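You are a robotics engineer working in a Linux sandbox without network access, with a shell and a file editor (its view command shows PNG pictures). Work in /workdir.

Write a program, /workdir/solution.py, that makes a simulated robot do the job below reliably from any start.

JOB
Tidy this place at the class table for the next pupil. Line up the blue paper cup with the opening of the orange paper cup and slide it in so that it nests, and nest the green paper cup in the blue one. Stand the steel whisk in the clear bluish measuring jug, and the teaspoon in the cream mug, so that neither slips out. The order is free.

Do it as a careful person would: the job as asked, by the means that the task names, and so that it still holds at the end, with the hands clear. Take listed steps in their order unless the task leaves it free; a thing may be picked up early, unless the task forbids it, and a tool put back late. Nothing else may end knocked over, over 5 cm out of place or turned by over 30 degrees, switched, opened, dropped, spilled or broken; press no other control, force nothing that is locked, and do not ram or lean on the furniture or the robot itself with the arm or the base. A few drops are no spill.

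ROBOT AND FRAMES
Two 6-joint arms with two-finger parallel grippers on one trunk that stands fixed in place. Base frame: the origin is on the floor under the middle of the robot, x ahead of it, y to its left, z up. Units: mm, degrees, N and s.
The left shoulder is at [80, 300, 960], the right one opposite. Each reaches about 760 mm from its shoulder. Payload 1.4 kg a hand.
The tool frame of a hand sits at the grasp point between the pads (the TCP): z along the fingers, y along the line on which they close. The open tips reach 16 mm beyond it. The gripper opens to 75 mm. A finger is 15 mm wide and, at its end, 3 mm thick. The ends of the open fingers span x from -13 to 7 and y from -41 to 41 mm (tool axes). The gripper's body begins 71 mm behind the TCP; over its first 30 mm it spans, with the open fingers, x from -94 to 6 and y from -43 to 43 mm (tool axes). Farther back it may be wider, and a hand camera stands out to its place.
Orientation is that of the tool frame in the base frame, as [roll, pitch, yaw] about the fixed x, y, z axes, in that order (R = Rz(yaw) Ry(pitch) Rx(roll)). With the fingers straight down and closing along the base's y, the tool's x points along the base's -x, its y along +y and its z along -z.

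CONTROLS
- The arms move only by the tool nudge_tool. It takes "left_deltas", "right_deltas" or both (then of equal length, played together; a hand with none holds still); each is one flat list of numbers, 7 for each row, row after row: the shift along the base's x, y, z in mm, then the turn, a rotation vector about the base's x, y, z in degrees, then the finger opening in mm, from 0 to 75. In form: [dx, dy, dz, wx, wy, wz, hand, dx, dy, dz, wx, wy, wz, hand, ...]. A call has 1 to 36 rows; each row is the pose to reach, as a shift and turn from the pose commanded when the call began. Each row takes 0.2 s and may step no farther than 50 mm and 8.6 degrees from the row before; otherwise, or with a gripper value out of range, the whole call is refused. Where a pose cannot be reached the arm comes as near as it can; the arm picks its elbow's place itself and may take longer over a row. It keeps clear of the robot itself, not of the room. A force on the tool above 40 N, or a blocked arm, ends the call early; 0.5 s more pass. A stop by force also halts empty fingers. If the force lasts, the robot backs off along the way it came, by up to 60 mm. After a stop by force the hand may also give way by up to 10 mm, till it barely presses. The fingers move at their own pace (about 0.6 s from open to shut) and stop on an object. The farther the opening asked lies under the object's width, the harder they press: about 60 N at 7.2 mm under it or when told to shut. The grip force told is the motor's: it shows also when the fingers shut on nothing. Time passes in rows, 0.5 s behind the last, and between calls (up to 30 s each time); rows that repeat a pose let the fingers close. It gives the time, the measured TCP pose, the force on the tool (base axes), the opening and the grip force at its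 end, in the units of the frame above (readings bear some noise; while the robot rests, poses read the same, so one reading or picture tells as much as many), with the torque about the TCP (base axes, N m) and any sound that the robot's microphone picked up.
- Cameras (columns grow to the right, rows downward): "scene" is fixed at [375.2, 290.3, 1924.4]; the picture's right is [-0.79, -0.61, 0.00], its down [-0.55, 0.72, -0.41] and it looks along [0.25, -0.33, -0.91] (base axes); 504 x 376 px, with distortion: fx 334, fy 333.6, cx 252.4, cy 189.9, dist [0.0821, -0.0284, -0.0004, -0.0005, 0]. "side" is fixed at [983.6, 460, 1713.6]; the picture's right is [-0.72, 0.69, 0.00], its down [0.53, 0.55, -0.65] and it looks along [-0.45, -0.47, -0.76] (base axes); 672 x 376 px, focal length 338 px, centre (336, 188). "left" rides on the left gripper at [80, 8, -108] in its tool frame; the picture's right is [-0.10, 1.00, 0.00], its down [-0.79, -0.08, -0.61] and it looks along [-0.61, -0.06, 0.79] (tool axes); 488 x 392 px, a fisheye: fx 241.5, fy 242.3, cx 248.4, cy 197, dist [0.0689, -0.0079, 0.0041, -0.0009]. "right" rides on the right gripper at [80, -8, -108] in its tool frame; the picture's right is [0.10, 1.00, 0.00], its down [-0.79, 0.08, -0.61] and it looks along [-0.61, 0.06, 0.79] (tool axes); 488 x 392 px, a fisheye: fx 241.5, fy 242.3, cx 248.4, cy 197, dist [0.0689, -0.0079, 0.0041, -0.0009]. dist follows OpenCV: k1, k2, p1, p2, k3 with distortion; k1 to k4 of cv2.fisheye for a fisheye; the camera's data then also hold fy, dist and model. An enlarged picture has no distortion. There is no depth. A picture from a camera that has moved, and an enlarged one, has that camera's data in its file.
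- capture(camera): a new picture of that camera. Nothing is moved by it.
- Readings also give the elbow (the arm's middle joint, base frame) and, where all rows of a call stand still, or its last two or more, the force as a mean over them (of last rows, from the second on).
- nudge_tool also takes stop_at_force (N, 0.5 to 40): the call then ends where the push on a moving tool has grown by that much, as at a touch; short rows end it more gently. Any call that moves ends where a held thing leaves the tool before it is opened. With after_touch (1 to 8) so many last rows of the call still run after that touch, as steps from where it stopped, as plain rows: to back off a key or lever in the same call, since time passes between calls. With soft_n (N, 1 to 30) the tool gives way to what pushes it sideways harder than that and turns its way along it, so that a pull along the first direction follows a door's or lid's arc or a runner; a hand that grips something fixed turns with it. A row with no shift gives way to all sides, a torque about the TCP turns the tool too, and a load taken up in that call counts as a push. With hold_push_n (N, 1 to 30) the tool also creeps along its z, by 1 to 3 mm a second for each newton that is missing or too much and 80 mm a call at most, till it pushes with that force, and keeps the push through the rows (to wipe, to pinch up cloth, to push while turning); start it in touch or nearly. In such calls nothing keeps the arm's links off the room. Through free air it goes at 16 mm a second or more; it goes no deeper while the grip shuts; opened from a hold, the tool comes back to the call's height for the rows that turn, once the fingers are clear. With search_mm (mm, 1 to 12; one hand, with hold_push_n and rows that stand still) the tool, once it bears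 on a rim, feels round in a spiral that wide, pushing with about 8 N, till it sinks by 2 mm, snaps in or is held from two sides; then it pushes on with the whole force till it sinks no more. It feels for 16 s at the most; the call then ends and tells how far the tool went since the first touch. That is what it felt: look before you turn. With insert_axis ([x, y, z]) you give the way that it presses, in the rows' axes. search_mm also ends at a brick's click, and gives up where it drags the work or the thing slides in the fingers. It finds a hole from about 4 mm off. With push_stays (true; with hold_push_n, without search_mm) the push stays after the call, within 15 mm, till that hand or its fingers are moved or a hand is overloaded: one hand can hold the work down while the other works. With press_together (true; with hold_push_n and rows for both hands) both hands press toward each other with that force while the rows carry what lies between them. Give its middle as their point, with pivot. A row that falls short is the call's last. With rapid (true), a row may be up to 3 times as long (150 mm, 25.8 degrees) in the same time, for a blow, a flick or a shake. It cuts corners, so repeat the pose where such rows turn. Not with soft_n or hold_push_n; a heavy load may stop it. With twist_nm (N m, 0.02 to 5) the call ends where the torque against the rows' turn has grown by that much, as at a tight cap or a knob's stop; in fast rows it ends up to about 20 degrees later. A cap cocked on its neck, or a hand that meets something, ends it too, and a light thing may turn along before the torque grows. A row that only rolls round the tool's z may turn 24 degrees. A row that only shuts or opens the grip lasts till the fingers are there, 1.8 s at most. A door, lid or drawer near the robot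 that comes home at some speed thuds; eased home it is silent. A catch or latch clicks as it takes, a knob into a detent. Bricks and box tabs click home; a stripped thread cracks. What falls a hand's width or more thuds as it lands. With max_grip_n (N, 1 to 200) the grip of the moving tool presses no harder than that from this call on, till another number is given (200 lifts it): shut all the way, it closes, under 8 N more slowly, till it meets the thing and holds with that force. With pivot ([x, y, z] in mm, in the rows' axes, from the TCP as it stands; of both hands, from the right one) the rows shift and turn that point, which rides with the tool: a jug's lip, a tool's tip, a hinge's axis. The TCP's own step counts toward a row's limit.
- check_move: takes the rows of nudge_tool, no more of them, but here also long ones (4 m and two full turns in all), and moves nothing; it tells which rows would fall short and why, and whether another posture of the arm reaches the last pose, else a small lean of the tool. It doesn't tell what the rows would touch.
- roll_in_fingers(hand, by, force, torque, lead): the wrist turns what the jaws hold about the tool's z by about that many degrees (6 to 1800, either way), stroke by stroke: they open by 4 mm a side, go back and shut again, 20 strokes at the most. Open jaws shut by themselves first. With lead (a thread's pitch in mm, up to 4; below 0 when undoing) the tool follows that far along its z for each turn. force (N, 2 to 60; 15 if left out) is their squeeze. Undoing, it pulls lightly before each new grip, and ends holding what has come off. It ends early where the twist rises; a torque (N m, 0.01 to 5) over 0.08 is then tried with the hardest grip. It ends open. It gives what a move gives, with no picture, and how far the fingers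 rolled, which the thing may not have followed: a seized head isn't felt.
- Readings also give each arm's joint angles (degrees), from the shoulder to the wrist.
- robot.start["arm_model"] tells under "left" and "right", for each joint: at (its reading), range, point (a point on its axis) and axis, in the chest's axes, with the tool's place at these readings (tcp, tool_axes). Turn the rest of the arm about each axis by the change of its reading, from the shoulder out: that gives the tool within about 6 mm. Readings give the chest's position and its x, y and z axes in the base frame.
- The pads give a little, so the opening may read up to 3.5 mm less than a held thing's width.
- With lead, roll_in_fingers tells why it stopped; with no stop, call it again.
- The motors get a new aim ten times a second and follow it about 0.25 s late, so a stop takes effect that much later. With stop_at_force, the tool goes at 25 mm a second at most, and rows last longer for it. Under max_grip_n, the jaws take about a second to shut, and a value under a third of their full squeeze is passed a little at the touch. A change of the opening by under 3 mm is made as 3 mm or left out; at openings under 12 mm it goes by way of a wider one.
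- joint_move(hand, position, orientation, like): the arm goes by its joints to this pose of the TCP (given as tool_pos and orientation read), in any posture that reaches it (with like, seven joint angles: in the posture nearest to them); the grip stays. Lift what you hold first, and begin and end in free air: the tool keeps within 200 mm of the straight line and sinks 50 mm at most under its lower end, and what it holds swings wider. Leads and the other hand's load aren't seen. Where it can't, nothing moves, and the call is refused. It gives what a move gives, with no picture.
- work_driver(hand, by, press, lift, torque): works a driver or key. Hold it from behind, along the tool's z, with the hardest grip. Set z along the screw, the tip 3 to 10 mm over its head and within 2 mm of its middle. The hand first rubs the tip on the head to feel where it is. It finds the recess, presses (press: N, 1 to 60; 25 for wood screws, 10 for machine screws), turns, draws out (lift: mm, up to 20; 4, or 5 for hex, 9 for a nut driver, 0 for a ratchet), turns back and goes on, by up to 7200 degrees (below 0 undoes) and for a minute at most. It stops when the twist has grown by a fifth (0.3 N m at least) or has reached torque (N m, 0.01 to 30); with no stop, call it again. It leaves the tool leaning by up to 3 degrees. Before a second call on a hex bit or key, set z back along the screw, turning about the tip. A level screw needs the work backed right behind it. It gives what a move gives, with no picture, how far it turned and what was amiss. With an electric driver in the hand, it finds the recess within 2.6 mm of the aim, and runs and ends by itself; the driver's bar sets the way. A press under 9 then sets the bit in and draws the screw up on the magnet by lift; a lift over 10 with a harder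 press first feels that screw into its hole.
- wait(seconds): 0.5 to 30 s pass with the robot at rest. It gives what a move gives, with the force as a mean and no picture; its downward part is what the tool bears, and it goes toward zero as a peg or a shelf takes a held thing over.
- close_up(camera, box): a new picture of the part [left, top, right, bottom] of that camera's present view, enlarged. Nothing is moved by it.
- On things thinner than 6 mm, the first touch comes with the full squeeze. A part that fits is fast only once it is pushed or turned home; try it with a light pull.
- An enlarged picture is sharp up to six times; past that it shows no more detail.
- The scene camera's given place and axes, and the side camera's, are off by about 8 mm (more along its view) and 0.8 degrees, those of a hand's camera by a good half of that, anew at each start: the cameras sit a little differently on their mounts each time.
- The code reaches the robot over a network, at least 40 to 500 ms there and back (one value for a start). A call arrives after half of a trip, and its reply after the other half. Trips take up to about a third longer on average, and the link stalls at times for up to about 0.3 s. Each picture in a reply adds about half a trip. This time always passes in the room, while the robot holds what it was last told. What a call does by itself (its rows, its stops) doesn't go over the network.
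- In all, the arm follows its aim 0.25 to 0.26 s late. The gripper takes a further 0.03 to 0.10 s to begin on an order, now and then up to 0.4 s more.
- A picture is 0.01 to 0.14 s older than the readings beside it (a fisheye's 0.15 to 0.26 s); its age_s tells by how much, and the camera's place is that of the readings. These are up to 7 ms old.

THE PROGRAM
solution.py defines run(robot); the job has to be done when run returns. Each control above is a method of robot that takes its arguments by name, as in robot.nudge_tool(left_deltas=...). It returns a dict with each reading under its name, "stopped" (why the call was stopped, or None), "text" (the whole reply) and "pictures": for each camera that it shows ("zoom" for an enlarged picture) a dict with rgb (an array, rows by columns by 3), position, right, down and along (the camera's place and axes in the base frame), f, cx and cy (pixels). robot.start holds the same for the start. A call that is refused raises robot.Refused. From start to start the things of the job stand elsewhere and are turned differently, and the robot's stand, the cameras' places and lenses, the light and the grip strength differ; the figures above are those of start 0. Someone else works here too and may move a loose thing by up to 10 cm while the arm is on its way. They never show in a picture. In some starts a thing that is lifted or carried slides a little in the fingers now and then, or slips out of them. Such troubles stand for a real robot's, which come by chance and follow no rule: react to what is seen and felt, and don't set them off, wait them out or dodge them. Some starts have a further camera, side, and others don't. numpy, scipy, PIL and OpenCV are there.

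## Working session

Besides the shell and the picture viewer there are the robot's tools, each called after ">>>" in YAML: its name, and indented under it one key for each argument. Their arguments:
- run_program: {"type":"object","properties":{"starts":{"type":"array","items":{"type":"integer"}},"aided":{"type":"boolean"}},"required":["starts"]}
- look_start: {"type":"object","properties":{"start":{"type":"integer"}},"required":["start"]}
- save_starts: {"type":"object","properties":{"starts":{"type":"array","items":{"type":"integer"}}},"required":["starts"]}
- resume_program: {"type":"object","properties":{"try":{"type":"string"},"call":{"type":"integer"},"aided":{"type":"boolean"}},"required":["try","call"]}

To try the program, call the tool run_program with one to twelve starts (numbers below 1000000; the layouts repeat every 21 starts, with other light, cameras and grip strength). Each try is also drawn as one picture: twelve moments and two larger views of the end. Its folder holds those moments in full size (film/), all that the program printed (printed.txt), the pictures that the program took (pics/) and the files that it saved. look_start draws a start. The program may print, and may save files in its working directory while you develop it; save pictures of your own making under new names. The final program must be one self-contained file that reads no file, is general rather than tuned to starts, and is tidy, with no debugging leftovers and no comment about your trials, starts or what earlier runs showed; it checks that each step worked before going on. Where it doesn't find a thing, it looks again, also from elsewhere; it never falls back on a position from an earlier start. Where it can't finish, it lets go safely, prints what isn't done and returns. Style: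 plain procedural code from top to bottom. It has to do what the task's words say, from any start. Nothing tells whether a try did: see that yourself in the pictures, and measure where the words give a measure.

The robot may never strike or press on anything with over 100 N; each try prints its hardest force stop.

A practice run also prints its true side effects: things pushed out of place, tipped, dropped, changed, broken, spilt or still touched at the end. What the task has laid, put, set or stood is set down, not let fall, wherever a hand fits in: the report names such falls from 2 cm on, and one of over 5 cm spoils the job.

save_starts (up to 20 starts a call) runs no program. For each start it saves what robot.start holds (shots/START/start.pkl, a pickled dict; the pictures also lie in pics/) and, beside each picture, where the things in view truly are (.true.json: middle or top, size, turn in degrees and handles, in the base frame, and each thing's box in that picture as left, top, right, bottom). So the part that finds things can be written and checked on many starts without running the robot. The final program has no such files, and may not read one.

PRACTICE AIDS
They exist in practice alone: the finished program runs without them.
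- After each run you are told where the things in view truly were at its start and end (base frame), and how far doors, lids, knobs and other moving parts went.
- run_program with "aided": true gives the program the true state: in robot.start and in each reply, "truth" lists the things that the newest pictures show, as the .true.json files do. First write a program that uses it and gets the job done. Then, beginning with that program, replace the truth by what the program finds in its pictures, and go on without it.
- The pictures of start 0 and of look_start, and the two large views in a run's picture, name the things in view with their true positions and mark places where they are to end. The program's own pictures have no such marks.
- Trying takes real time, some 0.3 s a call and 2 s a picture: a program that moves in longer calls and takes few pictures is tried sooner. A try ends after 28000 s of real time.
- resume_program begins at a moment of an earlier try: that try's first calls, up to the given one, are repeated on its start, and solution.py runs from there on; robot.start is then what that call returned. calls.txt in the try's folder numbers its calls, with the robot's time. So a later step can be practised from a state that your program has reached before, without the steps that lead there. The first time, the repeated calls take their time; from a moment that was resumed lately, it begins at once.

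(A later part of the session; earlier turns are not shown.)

```bash
cd /workdir; ls; wc -l src/*.py; cat runs/017_start1/log.txt | grep -v '^    ~' | cut -c1-220 | head -120
```

```text
cal_005_start2.pkl
cal_005_start7.pkl
dev.py
fit.py
fit2.py
gauge.pkl
lag.py
lc.py
meas.py
mk.sh
mont.py
pics
pool.py
reg.py
reg_005_start2.pkl
reg_005_start7.pkl
replay.py
runs
shots
solution.py
src
src_bak1
start0
t.py
tools_list.py
tplan.py
truecam.py
tsearch.py
v
  166 src/10_geom.py
  187 src/20_arm.py
  248 src/30_calib.py
  263 src/40_find.py
  293 src/50_plan.py
  324 src/60_tasks.py
   53 src/90_run.py
   39 src/base0.py
   52 src/cam0.py
   72 src/devwrap.py
   26 src/exp1.py
   29 src/exp2.py
   10 src/exp3.py
   12 src/exp4.py
    9 src/exp5.py
   17 src/exp6.py
   22 src/exp7.py
   51 src/kin0.py
 1873 total
kept state2.pkl after call 49
SURVEY c58 unseen [] clutter [(array([709. , 428.9]), 78)]
PLAN cup 1.1 left None
 [1] c62 located cup mv [-0.4  0.2  0. ] 0.0d L1.01 [1.3 1.3 1.4 0.8 1.  1.  1.3] [0.4 1.5 1.5 1.5 0.8] T[7 1 0] z902 t0/0
   c64 t113 err [-0.8 -0.7 -1.7] 0.4 F [-0.9 -0.5 -1.6] w 40.0 0.1 
 [2] c67 located cup mv [0.2 0.6 0. ] 0.0d L1.00 [1.  1.2 0.7 1.3] [1.4 1.5 0.9] T[7 1 0] z902 t0/0
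   c68 t117 err [-0.6 -0.7 -2.8] 0.2 F [-0.7  0.2  2.1] w 40.0 0.1 
   c69 t120 err [-0.7 -0.1 -4.5] 0.2 F [-0.4 -0.7  1.5] w 10.6 17.8 closed
 [3] c73 held cup mv [ 5.1  1.6 -1.2] 6.5d L1.14 [1.2 1.1 0.9 1.4 0.1 1.3] [1.5 1.4 1.3] T[ 7  1 -1] z930 t6/6
 [4] c79 held cup mv [ 0.7  1.7 -0. ] 1.2d L1.13 [1.  1.2 1.1 1.4 0.  1.3] [1.4 1.3] T[7 3 2] z1022 t7/6
 [5] c79 located cup mv [-0.7  0.2  0. ] 0.0d L1.35 [1.4 1.5] [1.1 1.5 1.4 1.3 1.4] T[9 3 0] z902 t0/0
   c82 t136 err [-0.4  0.7 -1.9] 0.2 F [ 7.5 -3.3  2.2] w 9.0 9.7 
 [6] c85 held cup mv [ 0.8 -0.  -1.6] 0.3d L1.11 [1.  1.  1.3] [1.2 1.4 1.4] T[8 4 3] z946 t1/0
 [7] c85 located cup mv [-1.8  1.4  0. ] 0.0d L0.68 [1.2 0.9 1.4 0.6 0.4 0.4] [1.  1.1] T[11  2  0] z901 t1/0
   lowered [ 1.8 -0.7 41.5]
 [8] c91 inside cup mv [ 2.2 -2.9 -2.4] 0.4d L0.96 [0.8 0.5 0.9 1.3 1.4 1.  1.3] [1.1 1.5] T[9 5 2] z935 t0/0
ROUND ('blue cup', 'orange cup') 6 c 93
SURVEY c102 unseen [] clutter [(array([709. , 428.9]), 78)]
PLAN cup 1.5 left None
 [9] c107 located cup mv [-0.6 -0.1  0. ] 0.0d L1.17 [1.3 1.3 1.1 1.3] [1.1 1.5 1.5 1.1] T[8 4 0] z902 t0/0
   c108 t165 err [-0.4 -0.2 -1.2] 0.3 F [-11.9   3.   -0.2] w 40.0 0.0 
 [10] c111 located cup mv [1.8 1.1 0. ] 0.0d L0.87 [0.9 1.3 1.2 0.6] [0.8 1.5 0.9] T[6 3 0] z902 t0/0
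   c112 t168 err [-0.7 -0.3 -1. ] 0.4 F [ 0.  -0.2  1.2] w 40.0 0.0 
   c113 t171 err [ 0.3 -0.9 -2. ] 0.3 F [-2.   0.4  1.4] w 9.6 21.5 closed
 [11] c117 held cup mv [19.7 -0.1 -1. ] 14.2d L1.04 [1.2 1.1 1.1 1.3 0.3 1.4] [1.1 0.9 0.7] T[ 8  1 -1] z925 t13/14
 [12] c123 held cup mv [ 1.3 -1.4 -0.3] 0.9d L1.11 [0.9 1.2 1.3 1.2 0.1 1.2] [1.2 1.5 0.3] T[7 4 2] z1052 t10/11
 [13] c123 located cup mv [ 1.  -1.1 -0. ] 0.0d L1.32 [1.1 1.4] [1.4] T[7 5 2] z935 t0/0
   c126 t189 err [ 0.1 -0.2  0.4] 0.2 F [-2.5  1.  -0.1] w 6.4 17.6 
 [14] c129 held cup mv [-0.3  0.7  0.2] 0.6d L1.19 [0.8 0.7 1.2 1.3] [1.2 1.5 1.4] T[9 4 2] z981 t1/1
 [15] c129 located cup mv [ 2.5 -1.2 -0. ] 0.0d L1.00 [1.  0.3 1.5 1.1 1.  0.4] [1.2 1.4] T[5 7 2] z935 t0/0
   lowered [-3.5  1.4 45.6]
 [16] c135 inside cup mv [-7.3  6.4  5.7] 0.6d L1.08 [0.8 1.  1.1 1.4] [1.1 1.3 1.3] T[6 3 1] z974 t3/1
ROUND ('green cup', 'blue cup') 6 c 138
SURVEY c147 unseen [] clutter [(array([709. , 428.9]), 78)]
PLAN teaspoon None ('1.3 right', array([ 474. , -163.3,  869.7]))
 [17] c152 located teaspoon mv [-0.6 -0.6 -0. ] 0.3d L1.10 [1.1 1.  1.5 1.  1.3 1.4 1.4] [0.8 1.1 1.2 1.2] T[10  4  0] z858 t9/94
   c153 t224 err [2.  0.5 0.5] 0.4 F [-3.4 -1.4  0.5] w 26.2 0.0 
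 [18] c156 located teaspoon mv [-0.1 -1.6 -0. ] 0.4d L1.03 [1.3 1.2 1.4 0.3 1.4 1.3 1.3] [0.6 0.8] T[10  6  0] z858 t9/94
   c157 t227 err [-0.6 -0.4  0.9] 0.2 F [-6.6 -2.   0.3] w 26.2 0.1 
   c158 t229 err [ 2.6  1.5 -0.2] 0.9 F [1.7 0.4 5. ] w 26.2 0.2 pressed
   c160 t233 err [3.4 2.  1.2] 1.3 F [2.1 1.7 1.4] w 6.1 32.1 closed
  LOST load 161 stopped in row 7 (right hand): the held thing left the tool; the commanded pose is now the measured one
ROUND ('teaspoon', 'mug') 6 c 163
SURVEY c172 unseen [] clutter [(array([709. , 428.9]), 78)]
PLAN teaspoon None ('1.7 right', array([ 474. , -165.6,  869.1]))
 [19] c177 located teaspoon mv [ 0.1 -0.9 -0. ] 0.5d L1.00 [1.2 0.8 0.8 1.2 1.4 1.2 1.5] [0.9] T[9 4 0] z858 t14/94
   c178 t263 err [-0.  -2.2 -1.9] 0.3 F [-7.1 -2.5  0.4] w 25.9 0.0 
 [20] c181 located teaspoon mv [-0.  -1.6 -0. ] 0.4d L0.99 [1.3 0.9 0.3 1.  1.2 1.  1.5] [1.  1.2] T[9 6 0] z858 t14/94
   c182 t266 err [ 0.4 -0.1  1.9] 0.4 F [-3.6 -2.   0.4] w 25.9 0.0 
   c183 t268 err [3.3 1.  0.1] 1.4 F [-0.7  0.9  4.7] w 25.9 0.2 pressed
   c185 t272 err [4.3 2.1 1.3] 1.7 F [-2.  -0.9  0.5] w 6.1 32.4 closed
 [21] c189 held teaspoon mv [ 5.5 -1.8  3.2] 3.7d L0.98 [1.  0.8 1.3 0.7 1.  1.2] [1.3] T[ 8  8 -3] z884 t17/93
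   c192 t284 err [2.8 1.6 1.5] 0.5 F [ 1.5 -0.1  3.1] w 6.1 32.3 down
ROUND ('teaspoon', 'mug') 5 c 198
SURVEY c207 unseen [] clutter [(array([709. , 428.9]), 78)]
PLAN teaspoon 1.3 right None
 [22] c212 located teaspoon mv [-1.9  2.1 -0. ] 0.3d L1.12 [1.4 1.2 0.9 1.1 1.3 1.4 0.4] [] T[12  1  0] z858 t13/94
   c213 t316 err [-0.3 -1.  -1.5] 0.2 F [4.  0.3 1. ] w 25.9 0.0 
 [23] c216 located teaspoon mv [ 0.2  1.2 -0. ] 0.2d L1.22 [1.4 1.2 1.3 1.2 1.3 1.3 0.6] [] T[12  0  0] z858 t13/94
   c217 t319 err [ 0.3 -0.5  0.5] 0.2 F [5.7 1.9 3.9] w 25.9 0.2 
   c218 t320 err [ 0.7 -1.5  0. ] 0.3 F [4.1 2.1 7.4] w 25.9 0.7 pressed
   c220 t324 err [ 1.2 -2.1  0.6] 0.5 F [-3.6 -2.9  1.1] w 6.4 35.4 closed
 [24] c224 held teaspoon mv [ 1.9 -1.3 -0.6] 2.4d L1.28 [1.3 1.  1.4 1.3 1.3] [] T[11  1  0] z883 t12/96
 [25] c230 held teaspoon mv [ 6.   1.7 -1. ] 8.5d L0.85 [1.  0.7 1.4 1.5 1.  1.4 1.2] [0.9 0.7 0.7 0.8 0.9 1.1 0.8] T[5 7 0] z1026 t84/8
 [26] c230 located mug mv [0.6 0.3 0. ] 0.0d L1.04 [] [1.5 1.1 1.  0.3 1.1 1.5 0.6 1.4 1.1] T[8 6 0] z899 t0/0
   c233 t346 err [-1.2 -0.5 -1.8] 0.4 F [0.4 1.1 1.4] w 6.7 35.7 
 [27] c236 held teaspoon mv [ 1.9 -1.6  0.2] 1.1d L0.98 [1.4] [1.3 0.4 1.3 0.8] T[3 7 0] z931 t80/16
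 [28] c236 located mug mv [-0.3 -0.5  0. ] 0.0d L0.91 [0.3 1.2 0.7 1.1] [1.5 0.4 0.9 0.9 1.5 1.2 1.3 1.3] T[9 6 0] z899 t0/0
   lowered [-4.5 -8.2 12.2]
 [29] c242 inside teaspoon mv [-1.6 -0.7  1. ] 2.5d L0.98 [0.8 1.  1.4] [0.5 1.  1.4 1.3 1.1] T[14 10  1] z921 t67/36
ROUND ('teaspoon', 'mug') 4 c 245
SURVEY c254 unseen [] clutter [(array([709. , 428.9]), 78)]
PLAN teaspoon None None
ROUND ('teaspoon', 'mug') 1 c 254
SURVEY c263 unseen [] clutter [(array([709. , 428.9]), 78)]
PLAN whisk 1.3 right None
 [30] c268 located whisk mv [1.5 3.1 0. ] 0.3d L0.62 [ 1.4  1.5  0.8  0.9 -0.5] [0.2] T[11  2  7] z877 t3/94
ROUND ('whisk', 'jug') 6 c 271
SURVEY c280 unseen [] clutter [(array([709. , 428.9]), 78)]
PLAN whisk 1.3 right None
 [31] c285 located whisk mv [1. 2. 0.] 0.1d L0.64 [ 1.1  1.5  0.9  0.8 -0.4] [0.3] T[11  2  7] z877 t3/94
   c286 t414 err [ 0.4 -0.9  0.2] 0.4 F [-1.8 -0.2  2.4] w 43.5 0.1 
 [32] c289 located whisk mv [-0. -0.  0.] 1.3d L0.50 [ 1.5  0.4  0.7 -0.2] [1.1] T[11  2  7] z877 t3/94
ROUND ('whisk', 'jug') 5 c 292
SURVEY c301 unseen [] clutter [(array([709. , 428.9]), 78)]
PLAN whisk 1.3 right None
 [33] c306 located whisk mv [1.  2.5 0. ] 0.2d L0.73 [ 1.1  1.5  0.8  1.  -0.4] [0.5] T[11  2  7] z877 t3/94
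   c307 t437 err [0.9 0.  0.4] 0.5 F [0.5 0.6 2.1] w 43.5 0.0 
 [34] c310 located whisk mv [0.2 0.9 0. ] 1.1d L0.46 [ 1.5  0.4  0.5 -0.2] [1.1] T[11  1  7] z877 t3/94
ROUND ('whisk', 'jug') 4 c 313
SURVEY c322 unseen [] clutter [(array([709. , 428.9]), 78)]
PLAN whisk 1.3 right None
 [35] c327 located whisk mv [1.  1.7 0. ] 0.1d L0.58 [ 1.5  0.8  1.1 -0.5] [0.5] T[11  2  7] z877 t3/94
ROUND ('whisk', 'jug') 3 c 330
SURVEY c339 unseen [] clutter [(array([709. , 428.9]), 78)]
PLAN whisk 1.3 right None
 [36] c344 located whisk mv [1.3 1.7 0. ] 0.0d L0.71 [ 1.3  1.5  0.9  0.9 -0.4] [0.4] T[11  2  7] z877 t3/94
   c345 t478 err [-0.   0.  -0.6] 0.5 F [1.3 0.5 1. ] w 43.5 0.1 
 [37] c348 located whisk mv [-0.2  0.9  0. ] 1.3d L0.17 [ 1.5  0.4  0.  -0.3] [1.2] T[11  1  7] z877 t3/94
ROUND ('whisk', 'jug') 2 c 351
SURVEY c360 unseen [] clutter [(array([709. , 428.9]), 78)]
PLAN whisk 1.3 right None
 [38] c365 located whisk mv [1.1 2.  0. ] 0.1d L0.45 [ 1.5  0.9  1.1 -0.5] [0.3] T[11  2  7] z877 t3/94
ROUND ('whisk', 'jug') 1 c 368
SURVEY c377 unseen [] clutter [(array([709. , 428.9]), 78)]
PLAN teaspoon None None
ROUND ('teaspoon', 'mug') -2 c 377
SURVEY c386 unseen [] clutter [(array([709. , 428.9]), 78)]
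PLAN whisk 1.3 right None
 [39] c391 located whisk mv [1.4 3.4 0. ] 0.2d L0.63 [ 1.1  1.5  0.8  1.1 -0.4] [0.2] T[11  1  7] z877 t3/94
   c392 t523 err [ 0.6  1.3 -0. ] 0.3 F [-6.2 -2.5  0. ] w 43.5 0.0 
 [40] c395 located whisk mv [0.  2.7 0. ] 0.8d L0.23 [ 1.5  0.4 -0.3  0.1] [1.2] T[11 -1  7] z877 t3/94
ROUND ('whisk', 'jug') 0 c 398
SURVEY c407 unseen [] clutter [(array([709. , 428.9]), 78)]
```

```bash
cd /workdir; cat src/60_tasks.py src/90_run.py
```

```text
# ---------------------------------------------------------------- looking

# The likeness above which a thing counts as seen.
SURE = 0.62


def prepared(s, camera):
    """The picture with its edges, and with what may hide things in it."""
    robot = [balls for hand, arm in s.arms.items()
             for balls in robot_balls(arm, joints_now(s, arm), s.reading[hand + "_grip_width"])]
    return dict(camera, edges=edge_field(camera["rgb"]), robot=np.vstack(robot), things=s.things)


def look(s, arm, *things):
    """The hand camera's picture, and a close overhead one of these things."""
    own = true_camera(arm, hand_picture(s, arm))
    scene = scene_camera(s, s.scene)
    pixels = project(scene, [along(thing, height) for thing in things for height in (0, thing.length)])
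    low, high = pixels.min(0), pixels.max(0)
    size = np.array([4, 3]) * max(((high - low + 50) / [4, 3]).max(), scene["f"] / 10)
    return [prepared(s, own), prepared(s, scene_camera(s, zoom(s, (low + high) / 2, *size)))]


def topmost(group):
    return [thing for thing in group if thing.kind == group[0].kind][-1]


def located(s, thing, cameras):
    """Correct the place of a thing, with all that is nested with it; tells whether the pictures show it there."""
    group = stack(s, thing)
    top = topmost(group)
    before = pose_of(top)
    fit_on_table(top, cameras)
    for other in group:
        other.position = other.position + (top.position - before[0]) * (other is not top)
    show(s, 'located', top, cameras, before) #DBG
    return likeness(top, cameras) > SURE


def resting_poses(thing, vessel):
    """How a thing may stand in a vessel once it is let go."""
    floor = along(vessel, FLOOR[vessel.kind])
    if thing.kind == "cup":
        return [(floor, vessel.axes)]
    depth, rim = vessel.length - FLOOR[vessel.kind], RIMS[vessel.kind][0] - radius_at(thing, vessel.length)
    return [(floor - heading(toward) * aside * rim, leaning(toward, np.degrees(np.arctan2((1 + aside) * rim, depth))))
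            for toward, aside in product(range(0, 360, 5), (0.2, 0.5, 0.8))]


def seen_inside(s, thing, vessel, cameras):
    """Whether the pictures show the thing standing in the vessel; if so, it is noted there."""
    last, scores, soft = pose_of(thing), [], [dict(camera, edges=blur(camera["edges"], 1.5)) for camera in cameras]
    for pose in resting_poses(thing, vessel):
        for spin in (0, 60, 120) if thing.kind == "teaspoon" else [0]:
            thing.position, thing.axes = pose[0], pose[1] @ turn(UP * spin)
            scores.append((supports(thing, soft).sum(), pose_of(thing)))
    thing.position, thing.axes = expected = max(scores, key=lambda score: score[0])[1]
    fit(thing, cameras, middle_of(thing), np.diag([2.5, 2.5, 0, 3, 3, 3]))
    show(s, 'inside', thing, cameras, expected) #DBG
    thing.seen = (likeness(thing, cameras) > SURE and np.linalg.norm(thing.position - expected[0]) < 16
                  and angle_between(thing.axes[:, 2], expected[1][:, 2]) < 12)
    thing.inside = vessel if thing.seen else None
    if not thing.seen:
        thing.position, thing.axes = last
    return thing.seen


def find(s, thing, cameras):
    """Search the table for a thing, with all that is in it; tells whether it was found."""
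    group = stack(s, thing)
    top, last = topmost(group), [pose_of(member) for member in group]
    pictures = cameras + [true_camera(arm, picture) for arm, picture in s.glimpses]
    colour = next((i for i, name in enumerate(CUPS) if s.things[name] is top), None)
    start, options = top.position, []
    for score, guess in candidates(s, cameras, top.kind, FLOOR["cup"] * (len(group) - 1) * (top.kind == "cup")):
        if not any(other.seen and apart(middle_of(other), middle_of(guess)) < 45 for other in s.things.values()):
            if colour is not None:
                votes = colour_votes(guess, pictures)
                score += votes[colour] - np.delete(votes, colour).max()
            options.append((score + 0.3 * (apart(guess.position, start) < 130), guess))
    for _, guess in sorted(options, key=lambda option: -option[0])[:3]:
        for member, (position, _) in zip(group, last):
            member.position, member.seen = position + guess.position - start, True
        top.axes = guess.axes
        if located(s, thing, cameras):
            if thing.kind in HANDLE:
                thing.handle = find_handle(thing, pictures)
            return True
    for member, pose in zip(group, last):
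        (member.position, member.axes), member.seen = pose, False
    return False


def survey(s):
    """Look over the table from above, and find anew whatever is no longer where it was."""
    s.tiles = photograph_table(s)
    above = [prepared(s, scene_camera(s, tile)) for tile in s.tiles]
    loose = [thing for thing in s.things.values()
             if not thing.inside and not any(arm.held and arm.held.thing is thing for arm in s.arms.values())]
    for thing in loose:
        if thing.seen and not located(s, thing, above):
            for member in stack(s, thing):
                member.seen = False
    for thing in loose:
        if not thing.seen:
            find(s, thing, above)
    for thing in s.things.values():
        if thing.kind in PARTS and thing.inside and not seen_inside(s, thing, thing.inside, above):
            find(s, thing, above)
    s.clutter = find_clutter(s, above)
    survey_report(s, above) #DBG


def viewpoint(s, arm, point, things):
    """A clear posture from which the hand camera sees the point from above and aside, or None."""
    toward = azimuth_of(point - arm.base)
    for rise, back in product((40, 90, 140, 200), (150, 200, 100)):
        q = joints_for(arm, (point + UP * rise - heading(toward) * back, aim(toward, 45 + rise / 8)))
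        if joint_room(arm, q) > 5 and clearance(arm, q, things) > 30:
            return q
    return None


def look_elsewhere(s, thing, vessel):
    """Search for a thing with the hand cameras: in its vessel first, then on the table."""
    points = [along(vessel, vessel.length)] * (vessel is not None and vessel.seen)
    points += [np.array([s.table.front + ahead, y, TABLE + 130]) for y, ahead in product((250, 0, -250), (130, 330))]
    for point in points:
        arm = s.arms["left" if point[1] > -30 else "right"]
        q = viewpoint(s, arm, point, obstacles(s))
        for other in s.arms.values():
            if other is not arm:
                park(s, other)
        if q is not None and travel(s, arm, q):
            cameras = look(s, arm, vessel if vessel and vessel.seen else thing)
            if (vessel and vessel.seen and seen_inside(s, thing, vessel, cameras)) or find(s, thing, cameras[:1]):
                break
    for arm in s.arms.values():
        park(s, arm)


# ---------------------------------------------------------------- handling

GRIP_FORCE = {"cup": 15, "whisk": 45, "teaspoon": 35}
# How far below the table the soft arm is sent, so that the fingertips surely rest on it.
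PRESS = 9.0


def travel(s, arm, goal):
    """Go to a posture past all things; tells whether the arm got there."""
    path = route(arm, joints_now(s, arm), goal, obstacles(s, arm.held and arm.held.thing))
    if path is None: log('  NO ROUTE') #DBG
    return path is not None and not any(follow(s, arm, [q], 28 if arm.held else 40) for q in path)


def move_to(s, arm, pose, pace):
    return follow(s, arm, [joints_for(arm, pose)], pace)


def park(s, arm):
    if miss(s, arm, parked(arm)) > 40 and not travel(s, arm, parked(arm)):
        raise_hand(s, arm)


def still_holding(s, arm):
    """Whether the load is still between the fingers; if not, it has to be searched for."""
    if arm.held and s.reading[arm.hand + "_grip_width"] < 0.8:
        log("  LOST load", len(CALLS) - 1, s.reading["stopped"]) #DBG
        thing = arm.held.thing
        thing.position, thing.axes = compose(pose_now(s, arm), arm.held.pose)
        thing.seen, arm.held = False, None
    return arm.held is not None


def look_at_load(s, arm, *others):
    """Measure how the load sits in the fingers; gives the pictures."""
    thing, tool = arm.held.thing, pose_now(s, arm)
    thing.position, thing.axes = expected = compose(tool, arm.held.pose)
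    cameras = look(s, arm, thing, *others)
    x, y, z = tool[1].T
    still, fits = np.zeros(3), []
    freedom = np.array([np.r_[y * 6, still], np.r_[x * 2, still], np.r_[z * 2, still],
                        np.r_[still, x * 3], np.r_[still, y * 1.5], np.r_[still, z * 3]])
    for swing, slide in [(0, 0)] + list(product((-30, -15, 0, 15, 30), (-12, 0, 12))):
        start = compose((tool[0] + z * 10 + x * slide, turn(y * swing)), raised(expected, -tool[0] - z * 10))
        thing.position, thing.axes = start
        fit(thing, cameras, tool[0] + z * 10, freedom)
        fits.append((likeness(thing, cameras) - abs(swing) / 150 - abs(slide) / 100, pose_of(thing)))
        if fits[0][0] > SURE + 0.1 or fits[0][0] == 0:
            break
    thing.position, thing.axes = max(fits, key=lambda found: found[0])[1]
    show(s, 'held' + 'X' * (len(fits) > 1), thing, cameras, expected) #DBG
    arm.held = holding(thing, tool)
    return cameras


def pick(s, thing, plan):
    """Approach, look, grasp and lift; tells whether the thing is in the hand."""
    arm = plan.arm
    arm.grip = OPENING[thing.kind]
    if not travel(s, arm, plan.postures[0]):
        return False
    for stage in (1, 2):
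        before = pose_of(thing)
        if located(s, thing, look(s, arm, thing)):
            plan.poses = [compose(compose(pose_of(thing), inverse(before)), pose) for pose in plan.poses]
            stopped = reach(s, arm, joints_for(arm, plan.poses[stage]), 12, 3)
            status(s, arm, joints_for(arm, plan.poses[stage]), stopped) #DBG
            if not stopped:
                continue
        move_to(s, arm, plan.poses[0], 12)
        return False
    if thing.kind == "teaspoon":
        move_to(s, arm, raised(plan.poses[-1], -UP * PRESS), 5)
        status(s, arm, joints_for(arm, plan.poses[2]), 'pressed') #DBG
        relax(s, arm, 2)
    set_grip(s, arm, 0, max_grip_n=GRIP_FORCE[thing.kind])
    status(s, arm, joints_for(arm, plan.poses[2]), 'closed') #DBG
    arm.held, plan.origin = holding(thing, pose_now(s, arm)), pose_of(thing)
    move_to(s, arm, raised(plan.poses[-1], UP * 28), 8)
    if still_holding(s, arm):
        look_at_load(s, arm)
    return still_holding(s, arm)


def let_go(s, arm, away):
    """Open the fingers where the hand is, and draw it back by this shift."""
    relax(s, arm)
    set_grip(s, arm, s.reading[arm.hand + "_grip_width"] + 20)
    arm.held.thing.seen, arm.held = False, None
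    pose = pose_now(s, arm)
    follow(s, arm, [joints_for(arm, raised(pose, away * share)) for share in (0.5, 1)], 10)


def put_down(s, plan):
    """Set the load on the table, with the hand at the grasp pose of this plan."""
    arm, thing = plan.arm, plan.arm.held.thing
    if travel(s, arm, plan.postures[-1]) and still_holding(s, arm):
        move_to(s, arm, raised(plan.poses[-1], -UP * 2), 8)
        status(s, arm, plan.postures[2], 'down') #DBG
        thing.position, thing.axes = compose(plan.poses[-1], arm.held.pose)
        let_go(s, arm, (plan.poses[1][0] - plan.poses[2][0]) * 1.5)


def put_back(s, plan):
    """Set the load down where it was taken with this plan, or else on another free spot."""
    arm, thing = plan.arm, plan.arm.held.thing
    others = obstacles(s, thing)
    for there in [make_thing(thing.kind, *plan.origin)] + [there for _, there in resting_places(s, thing)]:
        if still_holding(s, arm) and least_gap(others, placed(thing_balls(there), pose_of(there)), table=False) > 10:
            taken = compose(plan.poses[-1], arm.held.pose) if thing.kind == "cup" else plan.origin
            change = compose(pose_of(there), inverse(taken))
            down = grasp_plan(arm, there, [compose(change, pose) for pose in plan.poses], others)
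            if down:
                put_down(s, down)


def put_in(s, arm, vessel):
    """Carry the load over the vessel, line the two up, lower it in and let go; tells whether it was let go."""
    thing, near = arm.held.thing, None
    for _ in range(2):
        way = placing(s, arm, arm.held, vessel, near)
        if not way: log('  NO WAY') #DBG
        if not (way and travel(s, arm, way[1][0]) and still_holding(s, arm)):
            return False
        if near is None and not located(s, vessel, look_at_load(s, arm, vessel)):
            return False
        near, postures = joints_now(s, arm), way[1]
    stopped = reach(s, arm, postures[0], 10, 4) or follow(s, arm, postures[1:], 10)
    status(s, arm, postures[-1], stopped) #DBG
    if stopped or not still_holding(s, arm) or not lowered_in(s, arm, vessel):
        follow(s, arm, postures[-2::-1], 10)
        return False
    let_go(s, arm, UP * 35 if thing.kind == "cup" else -pose_now(s, arm)[1][:, 2] * 55)
    seen_inside(s, thing, vessel, look(s, arm, thing, vessel))
    return True


def lowered_in(s, arm, vessel):
    """Whether the pictures show the load's lower end well down inside the vessel."""
    cameras = look_at_load(s, arm, vessel)
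    if not located(s, vessel, cameras) and len(supports(vessel, cameras)) >= 3:
        return False
    x, y, z = (arm.held.thing.position - vessel.position) @ vessel.axes
    log('   lowered', np.array([x, y, z])) #DBG
    return np.hypot(x, y) < radius_at(vessel, 0) - 5 and z < FLOOR[vessel.kind] + 35


def step_aside(s, arm):
    """Swing the load outward over the table, so that the overhead camera sees the things."""
    things = obstacles(s, arm.held.thing)
    for swing in (35, 45, 55, 25):
        goal = joints_now(s, arm) - [swing, 0, 0, 0, 0, 0]
        if still_holding(s, arm) and clearance(arm, goal, things) > 30 and travel(s, arm, goal):
            return


def attempt(s, thing, vessel):
    """One try at a step: put the thing in its vessel, or lay it out better for that; tells if there was a way."""
    known, shift = {}, None
    plan = choose_grasp(s, thing, vessel, thing, known)
    if not plan or plan.cost > 3 and thing.kind != "cup":
        shift = choose_shift(s, thing, vessel, known, plan.cost - 0.5 if plan else 15)
    log("PLAN", thing.kind, plan and f'{plan.cost:.1f} {plan.arm.hand}', shift and (f'{shift[0].cost:.1f} {shift[0].arm.hand}', shift[1].poses[-1][0])) #DBG
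    plan = shift[0] if shift else plan
    if not plan:
        return False
    arm = plan.arm
    if pick(s, thing, plan):
        if shift:
            put_down(s, shift[1])
        elif not put_in(s, arm, vessel) and still_holding(s, arm):
            step_aside(s, arm)
            survey(s)
            if vessel.seen and still_holding(s, arm):
                put_in(s, arm, vessel)
    if still_holding(s, arm):
        put_back(s, plan)
    if still_holding(s, arm):
        let_go(s, arm, UP * 35)
    park(s, arm)
    return True


# ---------------------------------------------------------------- the job

TRIES = 7


def prepare(s):
    """Calibrate the cameras and the arms against each other."""
    for arm in s.arms.values():
        raise_hand(s, arm)
    s.tiles = photograph_table(s)
    map_table(s)
    for arm in s.arms.values():
        if not calibrate(s, arm):
            calibrate(s, arm)
    map_table(s)
    keep(s, 'state2.pkl') #DBG


def open_steps(s):
    return [(name, target) for name, target in STEPS if s.things[name].inside is not s.things[target]]


def work(s):
    """Survey the table and try the next step, until all are seen to be done or their tries are used up."""
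    tries = dict.fromkeys(STEPS, TRIES)
    while True:
        survey(s)
        steps = open_steps(s)
        ready = [step for step in steps if tries[step] > 0 and step[1] not in dict(steps)]
        if not ready:
            return
        step = max(ready, key=lambda step: min(tries[step], 4))
        thing, vessel = (s.things[name] for name in step)
        tries[step] -= 1
        if not vessel.seen:
            look_elsewhere(s, stack(s, vessel)[0], None)
        if not thing.seen:
            look_elsewhere(s, thing, vessel)
        if not thing.inside and not (thing.seen and vessel.seen and attempt(s, thing, vessel)):
            tries[step] -= 2
        log('ROUND', step, tries[step], 'c', len(CALLS) - 1) #DBG


def run(robot):
    s = begin(robot)
    prepare(s)
    work(s)
    for name, target in open_steps(s):
        print(f"Not done: the {name} is not seen in the {target}.")
    if not open_steps(s):
        print("Done: the cups are nested, the teaspoon stands in the mug and the whisk in the jug.")
```

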